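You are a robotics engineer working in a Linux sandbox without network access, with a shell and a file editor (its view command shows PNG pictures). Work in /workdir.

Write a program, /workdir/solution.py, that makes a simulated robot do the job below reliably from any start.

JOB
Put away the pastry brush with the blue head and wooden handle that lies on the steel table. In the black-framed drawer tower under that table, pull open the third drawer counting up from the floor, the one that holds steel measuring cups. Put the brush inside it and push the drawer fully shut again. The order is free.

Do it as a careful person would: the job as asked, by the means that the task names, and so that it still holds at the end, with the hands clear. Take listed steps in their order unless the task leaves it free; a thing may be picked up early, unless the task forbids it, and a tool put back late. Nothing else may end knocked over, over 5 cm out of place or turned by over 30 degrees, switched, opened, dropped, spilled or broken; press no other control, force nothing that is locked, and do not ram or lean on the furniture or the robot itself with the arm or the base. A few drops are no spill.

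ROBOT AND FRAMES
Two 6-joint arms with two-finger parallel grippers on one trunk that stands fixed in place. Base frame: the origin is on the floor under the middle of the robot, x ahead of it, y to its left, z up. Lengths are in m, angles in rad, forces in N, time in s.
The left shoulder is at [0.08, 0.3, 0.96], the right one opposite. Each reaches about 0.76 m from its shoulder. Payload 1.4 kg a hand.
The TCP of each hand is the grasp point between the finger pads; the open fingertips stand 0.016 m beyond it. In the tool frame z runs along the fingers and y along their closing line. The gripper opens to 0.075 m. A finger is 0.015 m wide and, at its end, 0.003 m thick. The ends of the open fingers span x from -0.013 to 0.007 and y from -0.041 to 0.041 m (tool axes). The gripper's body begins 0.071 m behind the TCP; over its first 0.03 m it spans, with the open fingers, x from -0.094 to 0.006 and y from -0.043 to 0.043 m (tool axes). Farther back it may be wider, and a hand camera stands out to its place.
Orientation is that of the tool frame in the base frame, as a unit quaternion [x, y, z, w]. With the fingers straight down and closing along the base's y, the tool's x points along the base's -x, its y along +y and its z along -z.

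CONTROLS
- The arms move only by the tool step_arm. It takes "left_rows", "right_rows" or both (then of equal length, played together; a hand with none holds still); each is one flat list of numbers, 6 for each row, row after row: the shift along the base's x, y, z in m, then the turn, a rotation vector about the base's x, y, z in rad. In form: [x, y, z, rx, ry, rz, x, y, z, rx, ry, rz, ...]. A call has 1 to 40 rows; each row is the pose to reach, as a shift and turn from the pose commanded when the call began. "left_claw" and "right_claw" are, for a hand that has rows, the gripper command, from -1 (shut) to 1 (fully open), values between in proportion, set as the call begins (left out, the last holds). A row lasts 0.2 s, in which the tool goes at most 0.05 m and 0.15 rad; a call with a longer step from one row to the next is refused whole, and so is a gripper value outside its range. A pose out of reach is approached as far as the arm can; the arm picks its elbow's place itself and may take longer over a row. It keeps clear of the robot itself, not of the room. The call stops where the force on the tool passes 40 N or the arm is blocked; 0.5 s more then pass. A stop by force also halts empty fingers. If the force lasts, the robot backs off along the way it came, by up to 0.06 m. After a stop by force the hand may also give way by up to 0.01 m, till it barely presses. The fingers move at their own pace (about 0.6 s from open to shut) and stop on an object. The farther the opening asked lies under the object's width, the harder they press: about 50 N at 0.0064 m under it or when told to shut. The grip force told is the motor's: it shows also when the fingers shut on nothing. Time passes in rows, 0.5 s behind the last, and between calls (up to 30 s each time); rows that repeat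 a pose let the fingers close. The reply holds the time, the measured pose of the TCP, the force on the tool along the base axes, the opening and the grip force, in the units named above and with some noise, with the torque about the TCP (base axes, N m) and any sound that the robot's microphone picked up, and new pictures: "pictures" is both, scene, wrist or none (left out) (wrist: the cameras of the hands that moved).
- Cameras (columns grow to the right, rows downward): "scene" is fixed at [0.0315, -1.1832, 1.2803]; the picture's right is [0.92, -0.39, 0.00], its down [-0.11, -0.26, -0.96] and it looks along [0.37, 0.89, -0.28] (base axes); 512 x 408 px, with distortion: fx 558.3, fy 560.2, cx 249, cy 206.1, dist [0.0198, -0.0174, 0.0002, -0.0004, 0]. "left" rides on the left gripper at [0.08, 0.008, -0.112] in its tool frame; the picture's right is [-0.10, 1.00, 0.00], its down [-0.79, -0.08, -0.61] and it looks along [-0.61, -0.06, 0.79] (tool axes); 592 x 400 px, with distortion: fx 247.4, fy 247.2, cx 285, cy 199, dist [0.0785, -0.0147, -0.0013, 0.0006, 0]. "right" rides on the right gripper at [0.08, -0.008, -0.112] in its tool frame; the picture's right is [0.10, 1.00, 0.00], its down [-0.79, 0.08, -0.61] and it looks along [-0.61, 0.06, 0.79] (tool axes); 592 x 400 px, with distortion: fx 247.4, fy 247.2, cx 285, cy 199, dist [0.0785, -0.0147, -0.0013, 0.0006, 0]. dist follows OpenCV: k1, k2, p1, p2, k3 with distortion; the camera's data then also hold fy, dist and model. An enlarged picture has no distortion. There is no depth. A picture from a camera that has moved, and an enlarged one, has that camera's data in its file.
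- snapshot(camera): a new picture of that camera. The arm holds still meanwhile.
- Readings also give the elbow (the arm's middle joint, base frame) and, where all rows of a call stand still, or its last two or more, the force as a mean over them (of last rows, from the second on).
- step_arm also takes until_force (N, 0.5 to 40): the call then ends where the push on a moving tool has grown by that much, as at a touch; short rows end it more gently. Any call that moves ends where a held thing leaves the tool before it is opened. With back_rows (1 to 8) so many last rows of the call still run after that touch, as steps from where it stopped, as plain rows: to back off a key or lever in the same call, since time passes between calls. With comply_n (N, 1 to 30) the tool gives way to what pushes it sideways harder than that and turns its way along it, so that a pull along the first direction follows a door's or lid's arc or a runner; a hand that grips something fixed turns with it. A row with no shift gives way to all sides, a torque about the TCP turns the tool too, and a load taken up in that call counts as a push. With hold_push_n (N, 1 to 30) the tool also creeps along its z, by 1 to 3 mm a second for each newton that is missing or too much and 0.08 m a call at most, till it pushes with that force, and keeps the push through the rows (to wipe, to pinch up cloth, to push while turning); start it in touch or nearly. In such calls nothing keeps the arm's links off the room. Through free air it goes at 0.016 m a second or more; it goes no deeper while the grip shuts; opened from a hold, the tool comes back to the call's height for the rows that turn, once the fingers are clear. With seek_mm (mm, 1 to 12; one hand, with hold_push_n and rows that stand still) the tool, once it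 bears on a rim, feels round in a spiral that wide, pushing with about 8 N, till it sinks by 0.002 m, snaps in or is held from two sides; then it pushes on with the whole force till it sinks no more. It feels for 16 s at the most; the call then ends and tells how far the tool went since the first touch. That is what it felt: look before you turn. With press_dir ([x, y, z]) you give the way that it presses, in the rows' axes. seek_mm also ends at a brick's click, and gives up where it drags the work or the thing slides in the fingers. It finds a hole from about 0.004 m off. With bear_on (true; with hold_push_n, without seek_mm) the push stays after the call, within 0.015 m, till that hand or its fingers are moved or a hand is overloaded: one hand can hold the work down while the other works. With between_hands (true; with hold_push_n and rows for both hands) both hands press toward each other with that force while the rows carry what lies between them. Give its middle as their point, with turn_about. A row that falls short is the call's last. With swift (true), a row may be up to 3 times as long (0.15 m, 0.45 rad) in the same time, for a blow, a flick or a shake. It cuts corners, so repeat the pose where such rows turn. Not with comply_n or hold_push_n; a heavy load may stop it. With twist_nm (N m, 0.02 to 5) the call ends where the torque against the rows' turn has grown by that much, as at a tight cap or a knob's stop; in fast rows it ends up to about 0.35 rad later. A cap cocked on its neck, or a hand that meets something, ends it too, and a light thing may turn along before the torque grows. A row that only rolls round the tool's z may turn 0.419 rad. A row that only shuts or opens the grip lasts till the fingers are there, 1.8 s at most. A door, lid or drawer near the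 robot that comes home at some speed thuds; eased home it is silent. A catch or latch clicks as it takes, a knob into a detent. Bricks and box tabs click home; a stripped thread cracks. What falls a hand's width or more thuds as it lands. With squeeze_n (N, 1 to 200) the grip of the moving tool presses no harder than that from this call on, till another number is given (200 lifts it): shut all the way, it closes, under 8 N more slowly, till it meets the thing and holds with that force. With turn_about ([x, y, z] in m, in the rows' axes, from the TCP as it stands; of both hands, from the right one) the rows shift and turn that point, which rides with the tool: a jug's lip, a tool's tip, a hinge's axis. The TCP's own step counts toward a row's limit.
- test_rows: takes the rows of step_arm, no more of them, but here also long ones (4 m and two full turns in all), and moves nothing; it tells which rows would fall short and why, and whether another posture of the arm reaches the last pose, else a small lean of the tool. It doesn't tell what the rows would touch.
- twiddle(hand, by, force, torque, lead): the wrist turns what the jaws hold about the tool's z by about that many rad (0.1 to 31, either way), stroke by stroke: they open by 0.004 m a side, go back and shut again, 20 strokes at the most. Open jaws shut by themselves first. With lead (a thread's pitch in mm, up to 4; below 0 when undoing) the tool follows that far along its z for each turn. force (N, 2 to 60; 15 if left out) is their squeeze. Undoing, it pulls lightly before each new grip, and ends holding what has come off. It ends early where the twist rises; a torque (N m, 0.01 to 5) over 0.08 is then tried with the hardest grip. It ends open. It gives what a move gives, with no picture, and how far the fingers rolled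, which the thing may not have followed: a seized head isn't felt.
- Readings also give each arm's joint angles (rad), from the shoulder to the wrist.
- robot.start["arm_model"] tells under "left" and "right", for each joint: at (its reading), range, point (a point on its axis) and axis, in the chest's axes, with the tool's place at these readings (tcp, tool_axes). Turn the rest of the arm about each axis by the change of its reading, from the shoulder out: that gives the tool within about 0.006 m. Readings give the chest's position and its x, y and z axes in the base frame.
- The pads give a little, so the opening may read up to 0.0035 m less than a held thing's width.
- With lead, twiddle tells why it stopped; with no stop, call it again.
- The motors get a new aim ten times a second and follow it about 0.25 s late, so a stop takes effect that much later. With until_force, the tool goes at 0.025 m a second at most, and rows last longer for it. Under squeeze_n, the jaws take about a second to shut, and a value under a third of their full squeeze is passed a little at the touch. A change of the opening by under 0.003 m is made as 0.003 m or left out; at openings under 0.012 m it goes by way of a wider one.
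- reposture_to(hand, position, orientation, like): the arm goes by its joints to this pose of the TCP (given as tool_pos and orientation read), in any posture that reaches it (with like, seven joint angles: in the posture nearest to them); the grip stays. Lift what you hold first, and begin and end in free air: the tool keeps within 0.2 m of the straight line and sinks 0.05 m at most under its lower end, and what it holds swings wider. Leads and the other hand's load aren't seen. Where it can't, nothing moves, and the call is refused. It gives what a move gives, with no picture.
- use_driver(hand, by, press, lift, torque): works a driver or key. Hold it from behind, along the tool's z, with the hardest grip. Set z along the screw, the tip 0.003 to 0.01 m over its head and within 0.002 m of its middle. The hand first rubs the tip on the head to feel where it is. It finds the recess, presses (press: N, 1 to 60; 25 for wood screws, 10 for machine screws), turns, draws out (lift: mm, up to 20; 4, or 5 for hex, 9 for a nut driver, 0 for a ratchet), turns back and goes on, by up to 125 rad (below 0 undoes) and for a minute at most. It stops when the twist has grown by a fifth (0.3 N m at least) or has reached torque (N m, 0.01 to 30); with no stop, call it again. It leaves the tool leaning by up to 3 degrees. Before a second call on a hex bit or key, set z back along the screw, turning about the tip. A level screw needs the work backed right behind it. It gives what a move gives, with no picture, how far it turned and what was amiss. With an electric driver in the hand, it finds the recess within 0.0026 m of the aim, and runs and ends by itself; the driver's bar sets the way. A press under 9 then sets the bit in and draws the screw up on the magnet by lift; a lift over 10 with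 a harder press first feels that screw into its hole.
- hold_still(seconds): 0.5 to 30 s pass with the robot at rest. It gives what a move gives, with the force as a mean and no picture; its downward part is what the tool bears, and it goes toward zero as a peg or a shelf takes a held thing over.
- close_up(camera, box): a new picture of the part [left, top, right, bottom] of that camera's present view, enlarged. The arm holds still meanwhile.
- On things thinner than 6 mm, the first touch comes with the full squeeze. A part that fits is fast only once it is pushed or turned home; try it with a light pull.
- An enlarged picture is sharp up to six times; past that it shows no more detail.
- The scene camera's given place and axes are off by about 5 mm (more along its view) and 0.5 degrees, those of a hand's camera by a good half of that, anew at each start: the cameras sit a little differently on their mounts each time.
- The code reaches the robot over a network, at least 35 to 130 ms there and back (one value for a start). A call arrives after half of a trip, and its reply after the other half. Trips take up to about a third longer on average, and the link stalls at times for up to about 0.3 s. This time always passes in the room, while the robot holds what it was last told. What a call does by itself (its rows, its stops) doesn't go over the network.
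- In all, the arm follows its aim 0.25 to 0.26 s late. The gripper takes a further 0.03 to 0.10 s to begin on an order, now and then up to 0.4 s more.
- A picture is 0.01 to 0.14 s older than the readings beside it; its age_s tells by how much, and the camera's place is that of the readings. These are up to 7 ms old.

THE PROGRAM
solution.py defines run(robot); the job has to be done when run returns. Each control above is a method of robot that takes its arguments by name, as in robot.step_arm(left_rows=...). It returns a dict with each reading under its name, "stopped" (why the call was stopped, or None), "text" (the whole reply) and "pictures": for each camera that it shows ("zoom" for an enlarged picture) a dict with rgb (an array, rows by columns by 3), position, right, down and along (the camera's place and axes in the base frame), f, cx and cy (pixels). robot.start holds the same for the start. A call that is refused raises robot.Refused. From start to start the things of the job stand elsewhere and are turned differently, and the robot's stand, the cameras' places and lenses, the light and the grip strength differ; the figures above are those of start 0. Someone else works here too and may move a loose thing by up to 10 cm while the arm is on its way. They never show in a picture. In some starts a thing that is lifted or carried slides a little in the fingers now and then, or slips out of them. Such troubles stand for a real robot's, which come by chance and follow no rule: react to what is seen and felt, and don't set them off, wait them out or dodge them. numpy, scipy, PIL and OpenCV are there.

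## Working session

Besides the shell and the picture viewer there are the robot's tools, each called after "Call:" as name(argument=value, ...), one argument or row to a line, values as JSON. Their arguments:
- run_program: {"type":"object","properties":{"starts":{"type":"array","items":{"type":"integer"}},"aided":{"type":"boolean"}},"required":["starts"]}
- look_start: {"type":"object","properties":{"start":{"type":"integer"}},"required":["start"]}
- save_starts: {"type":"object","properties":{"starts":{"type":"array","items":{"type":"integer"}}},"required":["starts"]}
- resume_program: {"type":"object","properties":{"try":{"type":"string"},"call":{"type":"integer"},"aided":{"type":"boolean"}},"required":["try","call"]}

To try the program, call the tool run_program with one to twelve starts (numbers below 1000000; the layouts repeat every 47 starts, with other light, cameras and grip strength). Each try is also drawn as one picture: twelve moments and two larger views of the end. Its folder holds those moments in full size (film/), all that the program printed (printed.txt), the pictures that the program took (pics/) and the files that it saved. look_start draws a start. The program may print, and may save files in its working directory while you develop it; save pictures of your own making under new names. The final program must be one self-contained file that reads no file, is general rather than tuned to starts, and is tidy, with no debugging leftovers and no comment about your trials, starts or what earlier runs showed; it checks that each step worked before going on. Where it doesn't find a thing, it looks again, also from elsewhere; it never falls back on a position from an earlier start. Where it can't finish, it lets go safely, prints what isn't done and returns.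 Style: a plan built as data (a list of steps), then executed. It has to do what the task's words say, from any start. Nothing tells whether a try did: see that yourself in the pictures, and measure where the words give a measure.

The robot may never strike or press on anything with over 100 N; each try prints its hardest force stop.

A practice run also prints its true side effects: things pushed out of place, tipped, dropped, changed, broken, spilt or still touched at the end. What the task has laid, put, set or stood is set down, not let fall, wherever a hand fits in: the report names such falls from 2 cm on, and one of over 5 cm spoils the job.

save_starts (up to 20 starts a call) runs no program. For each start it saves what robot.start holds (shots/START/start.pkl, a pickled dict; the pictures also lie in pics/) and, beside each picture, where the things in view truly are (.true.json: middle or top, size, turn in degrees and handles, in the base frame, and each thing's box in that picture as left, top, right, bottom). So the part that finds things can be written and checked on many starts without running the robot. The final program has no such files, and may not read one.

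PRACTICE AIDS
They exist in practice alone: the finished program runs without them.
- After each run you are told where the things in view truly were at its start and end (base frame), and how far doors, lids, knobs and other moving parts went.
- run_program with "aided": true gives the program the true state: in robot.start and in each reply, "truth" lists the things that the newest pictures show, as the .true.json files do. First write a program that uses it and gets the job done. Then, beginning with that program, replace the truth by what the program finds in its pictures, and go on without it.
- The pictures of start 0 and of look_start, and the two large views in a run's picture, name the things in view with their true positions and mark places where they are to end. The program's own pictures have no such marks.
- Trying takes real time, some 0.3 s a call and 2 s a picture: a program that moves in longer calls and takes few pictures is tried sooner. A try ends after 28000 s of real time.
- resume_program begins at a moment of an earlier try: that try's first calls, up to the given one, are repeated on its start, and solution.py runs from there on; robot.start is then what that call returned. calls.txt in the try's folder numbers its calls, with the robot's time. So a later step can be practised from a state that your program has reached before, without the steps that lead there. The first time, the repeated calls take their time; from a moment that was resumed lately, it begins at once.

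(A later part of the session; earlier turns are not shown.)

```bash
cd /workdir; cat src/g_motion.py
```

```text
# ---------------------------------------------------------------- moving

FULL_OPENING = 0.075
JOINT_LAG = np.array([0.004, 0.011, 0.006, 0.006, 0.006, 0.005])   # how far friction holds a joint back
ERROR_SPREAD = np.r_[np.radians([0.8, 1, 1.2, 3, 1.8, 3]), [0.004] * 3]   # of each joint, and of the TCP at home
FAST, LADEN, SLOW = 0.035, 0.02, 0.005                             # m a row
DRAWN_BACK = np.array([-0.07, 0, 0.04])                            # from where a hand begins to where it rests
WAY_WIDTHS = [(0.04, 0.3), (0.03, 0.12), (0.018, 0.05)]            # clearance, and its growth from a narrow end
PALM = palm_balls()


def joint_line(a, b, step=0.04):
    return np.linspace(a, b, int(np.abs(b - a).max() / step) + 2)


def pose_line(a, b, count=12):
    return a.nudged(np.linspace(0, 1, count)[:, None] * a.step_to(b))


def search_route(start, goal, clear, chance):
    """Postures to pass on a short way to the goal that is clear all along, or None."""
    def free(*postures):
        line = np.vstack([joint_line(a, b) for a, b in zip(postures, postures[1:])])
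        return clear(line[2::5]).all() and clear(line).all()

    def link(tree, via):
        nearest = sorted(tree, key=lambda branch: np.abs(branch[-1] - via).sum() + 0.3 * len(branch))[:3]
        return next((branch for branch in nearest if free(branch[-1], via)), None)

    def taut(route):
        for share in chance.random(60):
            k = 1 + int(share * (len(route) - 2))
            before, after = route[k - 1], route[k + 1]
            via = route[k] + 0.8 * chance.random(6) ** 2 * ((before + after) / 2 - route[k])
            if free(before, after):
                del route[k]
            elif free(before, via, after):
                route[k] = via
        return route[1:]

    if free(start, goal):
        return [goal]
    trees = [[start]], [[goal]]
    vias = (start + (goal - start) * chance.uniform(-0.2, 1.2, (2000, 1)).clip(0, 1)
            + np.linspace(0.1, 0.7, 2000)[:, None] * chance.normal(size=(2000, 6)))
    for via in (via for batch in np.split(vias, 40) for via in batch[clear(batch)]):
        links = [link(tree, via) for tree in trees]
        if all(links):
            return taut(links[0] + [via] + links[1][::-1])
        for tree, branch in zip(trees, links):
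            if branch:
                tree.append(branch + [via])
    return None


class Arm:
    """One arm. Postures q are joint readings; poses are true ones in the tower's frame."""

    def __init__(self, rig, hand):
        self.rig, self.hand = rig, hand
        self.chain = Chain(rig.robot.start, hand)
        self.offsets = np.zeros(6)   # how far the joints truly are from their readings
        self.drift = np.zeros(3)     # how far the whole arm truly is from where those joints would put it
        self.sightings = []          # postures, each with the tool's true pose
        self.grip = None             # while it holds the brush: the tool's pose in the brush's frame
        self.read(rig.robot.start)
        self.home = self.aim = self.q
        self.rest = self.chain.joints(self.reading.shifted(DRAWN_BACK))

    def read(self, reply):
        self.reading = Pose(reply[self.hand + "_tool_pos"],
                            Rotation.from_quat(reply[self.hand + "_orientation"]).as_matrix())
        self.q = self.chain.joints(self.reading)
        self.opening, self.force = reply[self.hand + "_gripper_width"], np.array(reply[self.hand + "_ft_force"])
        if self.hand in (reply.get("pictures") or {}):
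            self.view = View(reply["pictures"][self.hand], self.reading, self.opening)

    def assume(self, errors):
        """Take these as the joints' offsets and the TCP's error at home, where the readings place it best."""
        self.offsets = errors[:6]
        self.drift = errors[6:] + self.chain.tool(self.home).p - self.chain.tool(self.home + self.offsets).p

    def misfits(self):
        """How far the sightings are from what the readings give, in units of their doubt."""
        if not self.sightings:
            return []
        q, places, axes = map(np.array, zip(*self.sightings))
        far = np.linalg.norm((Pose(places, axes) @ self.view.mount).p - [0, 0, 0.6], axis=1)
        doubt = np.repeat(np.c_[0.001 + 0.03 * far ** 2, 0.005 + 0.04 * far ** 2], 3, 1)
        return (self.tool(q).step_to(Pose(places, axes)) / doubt).ravel()

    def frame(self):
        """The pose of this arm's base frame."""
        return self.rig.tower.inverse() @ Pose(self.drift)

    def tool(self, q=None):
        return self.frame() @ self.chain.tool((self.q if q is None else q) + self.offsets)

    def base(self):
        return (self.frame() @ Pose(self.chain.base)).p

    def posture(self, tool):
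        return self.chain.joints(self.frame().inverse() @ tool) - self.offsets

    def raised(self, tool, height):
        """The pose lifted: straight up, or toward the shoulder too where the elbow or the wrist is near its limit."""
        slants = np.interp(self.posture(tool)[2], [0.8, 1.3], [0.45, 0]) + np.linspace(0, 0.8, 9)
        poses = tool.shifted(height * (EZ + np.outer(slants, unit((self.base() - tool.p) * [1, 1, 0]))))
        enough = min(0.03, 0.7 * self.slack(self.posture(tool)))
        return poses[np.argmax(np.minimum(self.slack(self.posture(poses)), enough))]

    def slack(self, q):
        return np.minimum(self.chain.slack(q), self.chain.slack(q + self.offsets * np.eye(6)[2]))

    def hand_balls(self):
        """Balls that cover the palm, the fingers and what they hold, in tool axes."""
        held = [] if self.grip is None else [carried(self.grip.inverse(), brush_balls())]
        return np.vstack([PALM, finger_balls(self.opening)[::2], *held])

    def body_gap(self, q, boxes):
        """How clear the arm and the palm stay of these boxes, the robot's trunk and the joints' limits."""
        balls = self.chain.balls(q + self.offsets, PALM)
        return np.minimum.reduce([box_distance(carried(self.frame(), balls), boxes),
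                                  box_distance(balls, TRUNK) - 0.005, 0.4 * self.slack(q)])

    def gauge(self):
        """A function that tells for postures how clear the whole arm and its load stay, a column for each obstacle."""
        furniture, hand = (table_boxes(), room_boxes(), self.rig.tower_boxes()), self.hand_balls()
        other = next(arm for arm in self.rig.arms if arm is not self)
        theirs = carried(Pose(other.drift - self.drift),
                         other.chain.balls(other.q + other.offsets, other.hand_balls()[::2]))

        def gaps(q):
            balls = self.chain.balls(q + self.offsets, hand)
            placed, mine = carried(self.frame(), balls), balls[:, ::2, None]
            apart = np.linalg.norm(mine[..., :3] - theirs[:, :3], axis=-1) - mine[..., 3] - theirs[:, 3]
            ahead = balls[:, WRIST_BALL, 0] - self.chain.base[0]
            return np.stack([*(box_distance(placed, boxes) for boxes in furniture), box_distance(balls, TRUNK),
                             apart.min((1, 2)) - 0.03, ahead - 0.06], 1)

        return gaps

    def route(self, goal):
        """Postures to pass on a wide way to the goal. It may be narrow only near an end that is."""
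        ends, gaps = np.array([self.q, goal]), self.gauge()
        end_places, end_gaps = self.tool(ends).p, gaps(ends) - 0.005
        least_slack = min(*self.slack(ends), 0.07) - 0.015

        def clear(q):
            away = np.linalg.norm(self.tool(q).p[:, None] - end_places, axis=-1, keepdims=True)
            needed = np.minimum(end_gaps + 0.5 * away, np.maximum(end_gaps, 0) + growth * away).min(1)
            return np.all(gaps(q) >= np.minimum(needed, width), 1) & (self.slack(q) >= least_slack)

        import time; t0 = time.process_time()  #dbg
        for width, growth in WAY_WIDTHS:
            route = search_route(self.q, goal, clear, self.rig.chance)
            if route:
                note(self, 'route', None, q=self.q, route=route, grip=self.grip and (self.grip.p, self.grip.R), opening=self.opening, others=[(a.q, a.offsets, a.drift) for a in self.rig.arms], width=width, time=time.process_time() - t0, ends=end_gaps + 0.005, least=gaps(np.vstack([joint_line(a, b) for a, b in zip([self.q, *route], route)])).min(0))  #dbg
                return route
        raise Trouble(f"the {self.hand} arm finds no free way")

    def step(self, aims, **options):
        """One call of step_arm, with a row for each of these postures. Gives why it stopped, or None."""
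        rows = self.chain.tool(self.aim).step_to(self.chain.tool(np.array(aims)))
        reply = self.rig.robot.step_arm(**{self.hand + "_rows": rows.ravel().tolist()}, **options)
        self.read(reply)
        stopped = reply["stopped"]
        self.aim = self.q if stopped else aims[-1]
        short = re.search(r"out of reach.*row (\d+).*short by ([\d.]+) m", reply["text"])
        if short and not stopped:   # the command then rests at the nearest pose to that row that the arm can take
            stopped = f"the {self.hand} arm came to the end of its reach"
            asked = self.chain.tool(aims[int(short[1]) - 1]).p
            miss = min(np.linalg.norm(self.reading.p - asked), float(short[2]))
            self.aim = self.chain.joints(Pose(asked + miss * unit(self.reading.p - asked), self.reading.R))
        if self.grip is not None and (self.opening < 0.008 or "left the tool" in (stopped or "")):
            self.grip = None
            raise Slip(self)
        return stopped

    def play(self, postures, pace):
        """Go through these postures, easing in and out and leading each joint by its lag.

        Gives why it stopped, or None.
        """
        fine = np.vstack([joint_line(a, b, 0.002) for a, b in zip([self.q, *postures], postures)])
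        lead = np.clip(self.aim - self.q, -2 * JOINT_LAG, 2 * JOINT_LAG)
        aims = list(joint_line(self.aim, self.q + lead, 0.002))
        for q, move in zip(fine, np.diff(fine, axis=0, prepend=fine[:1])):
            lead = lead + np.sign(move) * np.clip(JOINT_LAG - np.sign(move) * lead, 0, 3 * np.abs(move))
            aims.append(q + lead)
        aims = np.clip(aims, self.chain.low, self.chain.high)
        poses = self.chain.tool(aims)
        turns = np.linalg.norm(turn_of(poses.R[1:] @ np.swapaxes(poses.R[:-1], 1, 2)), axis=1)
        effort = np.maximum(np.linalg.norm(np.diff(poses.p, axis=0), axis=1) / pace, turns / min(0.11, 8 * pace))
        done = np.r_[0, np.cumsum(effort + 1e-9)]
        sizes = np.r_[0.5, np.ones(int(done[-1])), 0.5, 0.25, 0]
        marks = np.cumsum(sizes) / sizes.sum() * done[-1]
        rows = np.stack([np.interp(marks, done, joint) for joint in aims.T], 1)
        for first in range(0, len(rows), 40):
            stopped = self.step(rows[first:first + 40])
            if stopped:
                return stopped
        return None

    def travel(self, goal):
        """Go to a posture by a free way."""
        stopped = self.play(self.route(goal), FAST if self.grip is None else LADEN)
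        if stopped or np.abs(self.q - goal).max() > 0.2:
            raise Trouble(stopped or f"the {self.hand} arm fell short of its goal")

    def slide_to(self, tool, pace=SLOW):
        """Move the tool in a straight line. Gives why it stopped, or None."""
        return self.play(self.posture(pose_line(self.tool(), tool))[1:], pace)

    def glide(self, tool, pace=SLOW):
        """Move the tool in a straight line, where nothing should stop it."""
        stopped = self.slide_to(tool, pace)
        if stopped:
            raise Trouble(stopped)

    def feel_to(self, tool):
        """Creep toward a pose in short steps, longer where it sticks, till the hand is there or gets no farther.

        The force alone is no guide here, since the joints' friction can feel like a touch.
        """
        way, stalls, forces = unit(tool.p - self.tool().p), 0, []
        for _ in range(30):
            left = (tool.p - self.tool().p) @ way
            stopped = self.slide_to(tool.shifted(-max(left - 0.004 * (1 + stalls), 0) * way), 0.003)
            stalls = stalls + 1 if (tool.p - self.tool().p) @ way > left - 0.001 else 0
            forces.append(self.force)
            pressing = (np.median(forces, 0) - self.force) @ self.rig.tower.R @ way > 7
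            if stopped or left < 0.004 or stalls == 3 or stalls and pressing:
                break
        print('  feel', _, stalls, self.tool().step_to(tool) * np.repeat([1000, 57.3], 3), self.force, (stopped or '')[:70], trued(self.rig))  #dbg

    def settle(self, tool):
        """Go to a pose in free air and correct what the joints' friction leaves over."""
        for within in (0.0015, 0.0015, 0.002, 0.003, 0.003):
            self.glide(tool, 2 * SLOW)
            if np.linalg.norm(self.tool().p - tool.p) < within:
                return

    def set_jaws(self, opening):
        """Open or shut the fingers while the arm stands still."""
        claw = float(np.clip(2 * opening / FULL_OPENING - 1, -1, 1))
        self.step([self.aim] * 3, **{self.hand + "_claw": claw})

    def look(self):
        self.step([self.aim], pictures="wrist")
        return self.view

    def sees(self, tools, points):
        """Which of these points the camera has in view from each of these poses."""
        local = tools.inverse().place(points)
        ahead = (local - self.view.mount.p) @ self.view.mount.R[:, 2] > 0.05
        return ahead & self.view.shows(self.view.project(local, ORIGIN))

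    def survey(self, points, distances, count, hidden=None, steep=0.3):
        """Bring the camera to up to count places from which it sees these points, those least seen first."""
        self.rig.call_on(self)
        self.set_jaws(FULL_OPENING)
        middle = points.mean(0)
        heading = self.posture(Pose(middle, euler("Y", np.pi)))[0] - self.rig.tower.yaw
        yaw, pitch, roll, distance = grid(heading + np.radians([-30, -15, 0, 15, 30]), np.radians(range(30, 106, 12)),
                                          np.radians(range(-90, 91, 30)), distances)
        behind = -self.view.mount.p - distance[:, None] * unit(np.array([-0.33, 0, 1]))
        tools = Pose(middle, euler("ZYZ", yaw, np.pi / 2 + pitch, roll)) @ Pose(behind)
        postures = self.posture(tools)
        usable = self.slack(postures) > 0.1
        usable[usable] = self.gauge()(postures[usable]).min(1) > 0.04
        tools, postures, distance = tools[usable], postures[usable], distance[usable]
        seen = self.sees(tools, points)
        eyes = (tools @ self.view.mount).p
        if hidden:
            seen &= ~np.array([hidden(points, eye) for eye in eyes], bool).reshape(seen.shape)
        merit = steep * unit(eyes - middle)[:, 2] - 0.6 * distance
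        wanted = np.ones(len(points))
        for _ in range(min(count, len(postures))):
            best = np.argmax(seen @ wanted / wanted.sum() + merit - 0.03 * np.abs(postures - self.q).sum(1))
            wanted[seen[best]] *= 0.3
            merit -= 0.5 * (np.linalg.norm(eyes - eyes[best], axis=1) < 0.08)
            self.travel(postures[best])
            yield


class Rig:
    """The robot, and what it has found out about the room."""

    def __init__(self, robot):
        self.robot, self.chance = robot, np.random.default_rng(0)
        self.tower = Pose(3 * EX)   # in the base frame; far off till it is seen
        self.slide = 0.0            # how far the third drawer stands out
        self.cups = None            # circles on the open drawer's floor
        self.spots = None           # where the brush could lie beside them
        self.room = {}              # for each hand and carrying grip, its room to spare in the drawer
        self.brush = None           # its pose where it was last seen on the table
        self.inside = None          # its pose where it was last seen in the drawer
        self.taken_at = None        # the tool's pose where it last pinched the brush
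        self.lifted_to = None       # and the pose above that, in free air
        self.set_down = False       # whether the brush was let go on the drawer's floor
        self.blocked = False        # whether something keeps the drawer from shutting
        self.arms = [Arm(self, hand) for hand in SIDE]

    def tower_boxes(self):
        return np.vstack([tower_boxes(), drawer_block(self.slide), [bar_box(THIRD, self.slide)]])

    def obstacles(self):
        return np.vstack([table_boxes(), room_boxes(), self.tower_boxes()])

    def nearest_first(self, points):
        return sorted(self.arms, key=lambda arm: np.linalg.norm(arm.base() - points.mean(0)))

    def call_on(self, worker):
        """Make ready for new work: no hand holds the brush, and every other arm is at rest."""
        put_back(self)
        for arm in self.arms:
            if arm is not worker and np.abs(arm.q - arm.rest).max() > 0.08:
                arm.travel(arm.rest)

    def sighted(self, arm, tool):
        """Note the true pose that a picture gave, and fit the tower's place and the arms' errors anew."""
        arm.sightings.append((arm.q, tool.p, tool.R))
        seen = arm.reading @ tool.inverse()

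        def misfit(x):
            self.tower = flat_pose(*(seen.p[:2] + x[:2]), 0, seen.yaw + x[2])
            for each, errors in zip(self.arms, np.split(x[3:], 2)):
                each.assume(errors)
            return np.concatenate([x[3:] / np.tile(ERROR_SPREAD, 2), *(each.misfits() for each in self.arms)])

        misfit(least_squares(misfit, np.zeros(21), loss="soft_l1", f_scale=2.5, x_scale=0.01, max_nfev=12).x)
```

```bash
cd /workdir; cat src/h_drawer.py src/i_grips.py
```

```text
# ---------------------------------------------------------------- working the drawer

PULL, OPEN_ENOUGH, NEARLY_SHUT, SHUT_ENOUGH = 0.278, 0.24, 0.02, 0.005
BAR_LEGS = [[[-BAR_OUT, y - BAR_RADIUS, BAR_HEIGHTS[THIRD] - BAR_RADIUS],
             [0, y + BAR_RADIUS, BAR_HEIGHTS[THIRD] + BAR_RADIUS]] for y in (-0.07, 0.07)]

# Where the hand may meet the shut drawer, with which point (tool axes), and how far the fingers are open.
Hold = namedtuple("Hold", "spots contact opening")
BY_BAR = Hold([np.array([-BAR_OUT, y, BAR_HEIGHTS[THIRD]]) for y in (-0.05, -0.04, -0.025, 0, 0.025, 0.04, 0.05)],
              np.array([-0.002, 0, 0.005]), 0.032)
BY_FRONT = Hold([np.array([0, y, z]) for y in (-0.115, 0.115) for z in (0.565, 0.59)], np.array([0, 0, 0.018]), 0.002)


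class Stroke:
    """An arm's way along the drawer's travel. The hand pitches down as it comes out from under the table."""

    def __init__(self, arm, hold, spot, facing, skew, pitches):
        self.arm, self.hold, self.spot = arm, hold, spot
        self.facing, self.skew, self.pitches = facing, skew, pitches

    def tool(self, slide, off=0):
        """The tool's pose at the drawer when that is so far out; with off = 1, drawn back from it."""
        share = np.clip(slide / PULL, 0, 1)
        pitch = self.pitches[0] + (self.pitches[1] - self.pitches[0]) * share
        axes = euler("YZ", pitch, self.skew) @ np.c_[EY, EZ, EX] @ euler("Z", np.pi * self.facing)
        contact = self.hold.contact + np.multiply.outer(off * (0.06 - 0.025 * share), EZ)
        return Pose(self.spot - np.multiply.outer(slide, EX), axes) @ Pose(-contact)

    def slide(self):
        """How far out the drawer is, if the hand is at its spot."""
        return self.spot[0] - (self.arm.tool() @ Pose(self.hold.contact)).p[0]


def plan_stroke(rig, hold, first, last, least_gap):
    """The stroke between two slides that keeps clearest of the furniture and the joints' limits, or None."""
    slides, offs = np.r_[first, np.linspace(first, last, 7), last], np.r_[1, np.zeros(7), 1]
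    pitches = np.radians(np.arange(10, 76, 5))
    inner, outer = grid(np.arange(len(pitches)), np.arange(len(pitches)))
    profiles = np.rint(inner[:, None] + np.outer(outer - inner, np.clip(slides / PULL, 0, 1))).astype(int)
    awkward = 0.01 * pitches[inner] + 0.004 * np.abs(pitches[outer] - pitches[inner])
    fingers, shut_fingers = finger_balls(hold.opening), finger_balls(0.01)
    fingers = fingers[fingers[:, 2] < -0.008]
    best, best_score = None, -1
    for arm, spot, facing, skew in product(rig.arms, hold.spots, (0, 1), np.radians(np.arange(-45, 46, 4.5))):
        tools = Stroke(arm, hold, spot, facing, skew, [pitches[:, None]] * 2).tool(slides, offs)
        q = arm.posture(tools)
        if (arm.slack(q) > 0).any(0).all():
            with_drawer = tools.shifted(np.outer(slides, EX))
            gaps = np.minimum.reduce([
                arm.body_gap(q, fixed_boxes()), box_distance(carried(tools, fingers), fixed_boxes()) + 0.012,
                box_distance(carried(with_drawer, PALM), [bar_box(THIRD), *drawer_block(0)]) + 0.012,
                4 * box_distance(carried(with_drawer, fingers), drawer_block(0)) + 0.015,
                3 * box_distance(carried(with_drawer, shut_fingers), BAR_LEGS) + 0.015])
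            gaps = np.minimum(gaps[profiles, np.arange(len(slides))].min(1), 0.04)
            scores = np.where(gaps > least_gap, gaps - awkward - 0.01 * abs(skew) - 0.02 * abs(spot[1]), -1)
            k = np.argmax(scores)
            if scores[k] > best_score:
                best, best_score = Stroke(arm, hold, spot, facing, skew, pitches[[inner[k], outer[k]]]), scores[k]
                rig.dbg = gaps[k]  #dbg
    if best: print('stroke', best.arm.hand, best.spot, best.facing, np.degrees(best.skew), np.degrees(best.pitches), round(rig.dbg, 3))  #dbg
    return best


def sight_tower(arm, slide_doubt=1e-4, cups=()):
    """Look at the tower from where the hand is, and note how far the third drawer stands out.

    Gives the pose in which the tower appears to this hand, or None.
    """
    view, rig = arm.look(), arm.rig

    def guesses():
        yield arm.tool(), rig.slide, 1
        yield arm.tool(), rig.slide, 2
        if slide_doubt > 0.005:
            yield from ((arm.tool(), slide, 1) for slide in np.arange(0, PULL, 0.02))
        if rig.slide < 0.05:
            yield from ((tool, rig.slide, 2) for tool in rough_poses(view, arm.tool(), rig.chance))

    fits = []
    for tool, slide, scale in guesses():
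        fits.append(fit_tower(view, tool, slide, np.r_[[0.01 * scale] * 3, [0.04] * 3, slide_doubt],
                              [20, 14] * (scale - 1) + [14, 10, 8, 6, 4, 3, 2], cups))
        if fits[-1].share > 0.78:
            break
    fit = max(fits, key=lambda fit: fit.share * min(fit.count, 60))
    print('  sight', arm.hand, len(fits), fit.count, round(fit.share, 2), round(fit.slide, 4), arm.tool().step_to(fit.tool) * np.repeat([1000, 57.3], 3))  #dbg
    note(arm, 'tower', None, fit=(fit.tool.p, fit.tool.R), fslide=fit.slide, count=fit.count, share=fit.share)  #dbg
    if fit.count < 30 or fit.share < (0.6 if len(cups) else 0.7):
        return None
    rig.sighted(arm, fit.tool)
    if slide_doubt > 0.001:
        rig.slide = max(fit.slide, 0)
    return arm.tool() @ fit.tool.inverse()


def find_tower(rig):
    """Find the tower from where the hands are, then see it from near by with each, to learn how its readings err."""
    for roll in (0, 0.6, -0.6, 0):
        if any(arm.sightings for arm in rig.arms):
            break
        for arm in rig.arms:
            for fit in search_tower(arm.look()):
                rig.sighted(arm, fit.tool)
            arm.play([arm.rest + [0, 0, 0, 0, 0, roll]], FAST)
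    if not any(arm.sightings for arm in rig.arms):
        raise Trouble("no drawer tower is to be seen")
    points = front_edges(np.array([-0.3, 0, 0.8]))[:, 2:5]
    points = points[points[:, 2] > 0.28][::4]

    def hidden(points, eye):
        return behind_table(points, eye) | (unit(points - eye)[:, 0] < 0.45)

    for arm in rig.arms:
        seen = 0
        for _ in arm.survey(points, [0.28, 0.34, 0.4], 5, hidden):
            seen += sight_tower(arm, 0.01 if rig.slide else 0.0001) is not None
            if seen == 2:
                break
        if not seen and len(arm.sightings) < 2:
            raise Trouble(f"the {arm.hand} hand does not make out the tower from near by")


def look_into_drawer(rig):
    """Look down at the third drawer from one place after another. Yields each view with the tool's true pose."""
    x, y = grid(np.linspace(0.02, 0.2, 5), np.linspace(-0.13, 0.13, 6))
    points = np.c_[x - max(rig.slide, OPEN_ENOUGH), y, 0 * x + 0.54]
    for arm in rig.nearest_first(points):
        for _ in arm.survey(points, [0.26, 0.32, 0.38], 2, steep=0.6):
            tower = sight_tower(arm, 0.01)
            if tower is not None:
                yield arm.view, tower.inverse() @ arm.tool()


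def approach(stroke):
    """Bring the hand before its spot on the drawer."""
    if stroke is None:
        raise Trouble("neither arm can follow the drawer's travel")
    arm, rig = stroke.arm, stroke.arm.rig
    rig.call_on(arm)
    arm.set_jaws(stroke.hold.opening)
    arm.travel(arm.posture(stroke.tool(rig.slide + 0.012 * (stroke.hold is BY_FRONT), 1)))
    return arm


def let_go(stroke):
    """Open the fingers if they are on the bar, and draw the hand back from the drawer."""
    arm = stroke.arm
    arm.set_jaws(stroke.hold.opening)
    arm.slide_to(arm.tool().backed(0.035), 0.01)


def take_bar(stroke):
    """Grip the bar from just before it. Gives the pose in which the tower appears to the hand that holds it."""
    arm, rig = stroke.arm, stroke.arm.rig
    tower = sight_tower(arm, 0.01 if rig.slide else 0.0001)
    if tower is None and rig.slide < 0.05:
        raise Trouble("the drawer's bar is not to be made out from close by")
    tower = tower or ORIGIN
    grip = tower @ stroke.tool(rig.slide)
    arm.settle(grip.backed(0.025))
    arm.feel_to(grip.backed(-0.002))
    arm.set_jaws(0)
    print(' gripped', arm.opening, arm.tool().step_to(grip) * 1000, arm.force)  #dbg
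    if not 0.006 < arm.opening < 0.017:
        let_go(stroke)
        raise Trouble("the fingers missed the bar")
    return tower.shifted(arm.tool().p - grip.p)


def open_drawer(rig):
    stroke = plan_stroke(rig, BY_BAR, rig.slide, PULL, 0)
    arm = approach(stroke)
    tower = take_bar(stroke)
    before = stroke.slide()
    arm.play(arm.posture(tower @ stroke.tool(np.linspace(rig.slide, PULL, 27)[1:])), 0.014)
    rig.slide += stroke.slide() - before
    print(' pulled', rig.slide, arm.opening, arm.force)  #dbg
    let_go(stroke)


def push_drawer(rig):
    """Push the drawer till it stops, by its front or else by its bar, and look how far it then stands out."""
    stroke = plan_stroke(rig, BY_FRONT, rig.slide, 0, 0.018) or plan_stroke(rig, BY_BAR, rig.slide, 0, 0)
    arm = approach(stroke)
    tower = take_bar(stroke) if stroke.hold is BY_BAR else ORIGIN
    way = np.linspace(rig.slide + 0.01 * (stroke.hold is BY_FRONT), 0.024, 25)
    if not arm.play(arm.posture(tower @ stroke.tool(way)), 0.012):
        arm.feel_to(tower @ stroke.tool(-0.035))
    rig.slide = max(stroke.slide(), 0)
    let_go(stroke)
    arm.glide(stroke.tool(rig.slide + 0.005, 1), 0.012)
    if sight_tower(arm, 0.01) is None and next(look_into_drawer(rig), None) is None:
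        raise Trouble("the drawer's front is not to be made out")


def shut_drawer(rig):
    """Push the drawer shut. Only the last millimetres get a second push; a drawer that jams is not forced."""
    push_drawer(rig)
    if SHUT_ENOUGH < rig.slide < NEARLY_SHUT:
        push_drawer(rig)
    rig.blocked = rig.slide > SHUT_ENOUGH
    if rig.blocked:
        raise Trouble(f"it sticks {rig.slide:.3f} m out")


# ---------------------------------------------------------------- grips, and where each can lay the brush down

PINCH_POINT = np.array([0.002, 0, 0.011])      # tool axes
RELEASE_GAP = 0.01                             # how much wider than the brush the fingers open in the drawer
CUP_GRACE = 0.004                              # the loose cups give way to a graze
DESCENT = np.linspace(0, 0.12, 7)


def tips_at(points, axes, opening):
    """Tool poses with the pads' ends over these points and the lowest fingertip level with them."""
    x, y, z = np.moveaxis(axes[..., 2, :], -1, 0)
    reach = axes @ PINCH_POINT
    reach[..., 2] = np.minimum(0.007 * x, -0.008 * x) - np.abs(y) * (opening / 2 + 0.003) + 0.016 * z
    return Pose(points - reach, axes)


class Pinches:
    """Ways to pinch the lying brush near one end, the fingers pointing down and toward the other end.

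    skew turns the hand about the upright and tilt about the brush's length; tools are in the brush's frame.
    """

    def __init__(self, stations, pitches, skews=(0,), tilts=(0,)):
        self.station, self.pitch, self.skew, self.tilt = grid(stations, *map(np.radians, (pitches, skews, tilts)))
        self.width = 2 * brush_half_width(self.station + 0.005)
        spare = np.where(self.tilt == 0, 0.024, 0.016)
        self.opening = self.width / np.cos(self.skew) + 0.015 * np.abs(np.tan(self.skew)) + spare
        axes = euler("ZXY", self.skew + np.pi * (self.station > 0), self.tilt, np.pi / 2 + self.pitch)
        self.tools = tips_at(np.outer(self.station, EX), axes, self.opening)


CARRYING = Pinches([-0.075, -0.05, 0.055, 0.078], range(45, 61, 5))
SHIFTING = Pinches([-0.09, -0.08, -0.06, -0.03, 0.053, 0.07, 0.083, 0.093], [26, 30, 34, 38, 41, 44, 47, 50, 55, 62],
                   range(-36, 37, 9), [-16, -8, 0, 8, 16])
RETAKING = Pinches([-0.085, -0.07, -0.05, -0.02, 0.02, 0.055, 0.078], range(38, 143, 6), [0], [-16, 0, 16])


def reach_gap(arm, tools):
    """How clear the arm and the palm stay at these poses; below 0 where they are out of reach."""
    q = arm.posture(tools)
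    gaps = 0.4 * arm.slack(q)
    gaps[gaps > 0] = arm.body_gap(q[gaps > 0], arm.rig.obstacles())
    return gaps


def drawer_gap(rig, balls):
    """How clear these balls stay of the cups, the drawer's walls and the tower above it."""
    boxes = np.vstack([drawer_walls(rig.slide), tower_boxes()[:2]])
    return np.minimum(cup_distance(balls, rig.cups) + CUP_GRACE, box_distance(balls, boxes))


def drawer_spots(rig):
    """Rows (x, y, yaw) where the brush would lie on the drawer's floor clear of the walls and the cups."""
    x, yaw, y = np.meshgrid(np.arange(0.034, 0.18, 0.012) - rig.slide, np.radians(np.arange(0, 360, 7.5)),
                            np.arange(-0.05, 0.051, 0.005), indexing="ij")
    gaps = drawer_gap(rig, carried(flat_pose(x, y, DRAWER_FLOOR, yaw), brush_balls()))
    return np.stack([x, y, yaw], -1)[(gaps > 0.008) & (gaps >= gaps.max(-1, keepdims=True) - 0.001)]


def descent_gaps(arm, tools, ups, balls):
    """How clear the arm and these balls on its tool stay on the way down to poses in the drawer."""
    furniture = np.vstack([fixed_boxes(), drawer_walls(arm.rig.slide)])
    gaps = np.minimum(0.2 * arm.slack(arm.posture(tools)), 0.015)
    for height in DESCENT:
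        live = gaps > -0.008
        at = tools[live].shifted(height * ups[live])
        gaps[live] = np.minimum.reduce([gaps[live], drawer_gap(arm.rig, carried(at, balls)),
                                        arm.body_gap(arm.posture(at), furniture) - 0.002])
    return gaps


def best_placing(arm, grip, width, rounds):
    """Search the drawer for where this grip best lays the brush down.

    Gives the room to spare, the tool's pose and the way up from there (for each metre of height).
    """
    rig = arm.rig
    brush, fingers = carried(grip.inverse(), brush_balls()), finger_balls(width + RELEASE_GAP)
    balls = np.vstack([brush, fingers, PALM])

    def judge(rows):
        """Rows are x, y, yaw, dip and roll of the brush, and the slant of its way down."""
        tools = Pose(rows[:, :3] * [1, 1, 0], euler("ZYX", *rows[:, 2:5].T)) @ grip
        undersides = tools.place(brush[:, :3])[..., 2] - BRUSH_HEIGHT / 2
        lowest = np.minimum(undersides.min(1), tools.place(fingers[:, :3])[..., 2].min(1))
        tools = tools.shifted(np.outer(DRAWER_FLOOR - lowest, EZ))
        ups = EZ - rows[:, 5:] * unit(tools.R[..., 2] * [1, 1, 0])
        gaps, fall = descent_gaps(arm, tools, ups, balls), undersides.mean(1) - lowest
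        return gaps - 0.15 * fall - np.maximum(fall - 0.012, 0) - np.abs(rows[:, 4:]) @ [0.006, 0.003], tools, ups

    def scattered(rows, count, spread):
        changes = rig.chance.normal(size=(count * len(rows), 6)) * [0.007, 0.006, 0.08, 0.06, 0.15, 0.1]
        return np.repeat(rows, count, 0) + spread * changes

    rows = np.c_[rig.spots, np.zeros((len(rig.spots), 2)), np.full(len(rig.spots), 0.15)]
    rows = np.vstack([rows, scattered(rows, rounds // 4, np.array([0.3, 0.3, 0.3, 1.3, 1.3, 1]))])
    scores = judge(rows)[0]
    for spread in np.geomspace(1, 0.2, rounds):
        order = np.argsort(-scores)
        lengthwise = np.abs(np.cos(rows[order, 2])) > 0.7
        kept = np.r_[order[lengthwise][:5], order[~lengthwise][:3]]
        tried = scattered(rows[kept], 8, spread)
        rows, scores = np.vstack([rows[kept], tried]), np.r_[scores[kept], judge(tried)[0]]
    return [found[0] for found in judge(rows[[np.argmax(scores)]])]
```

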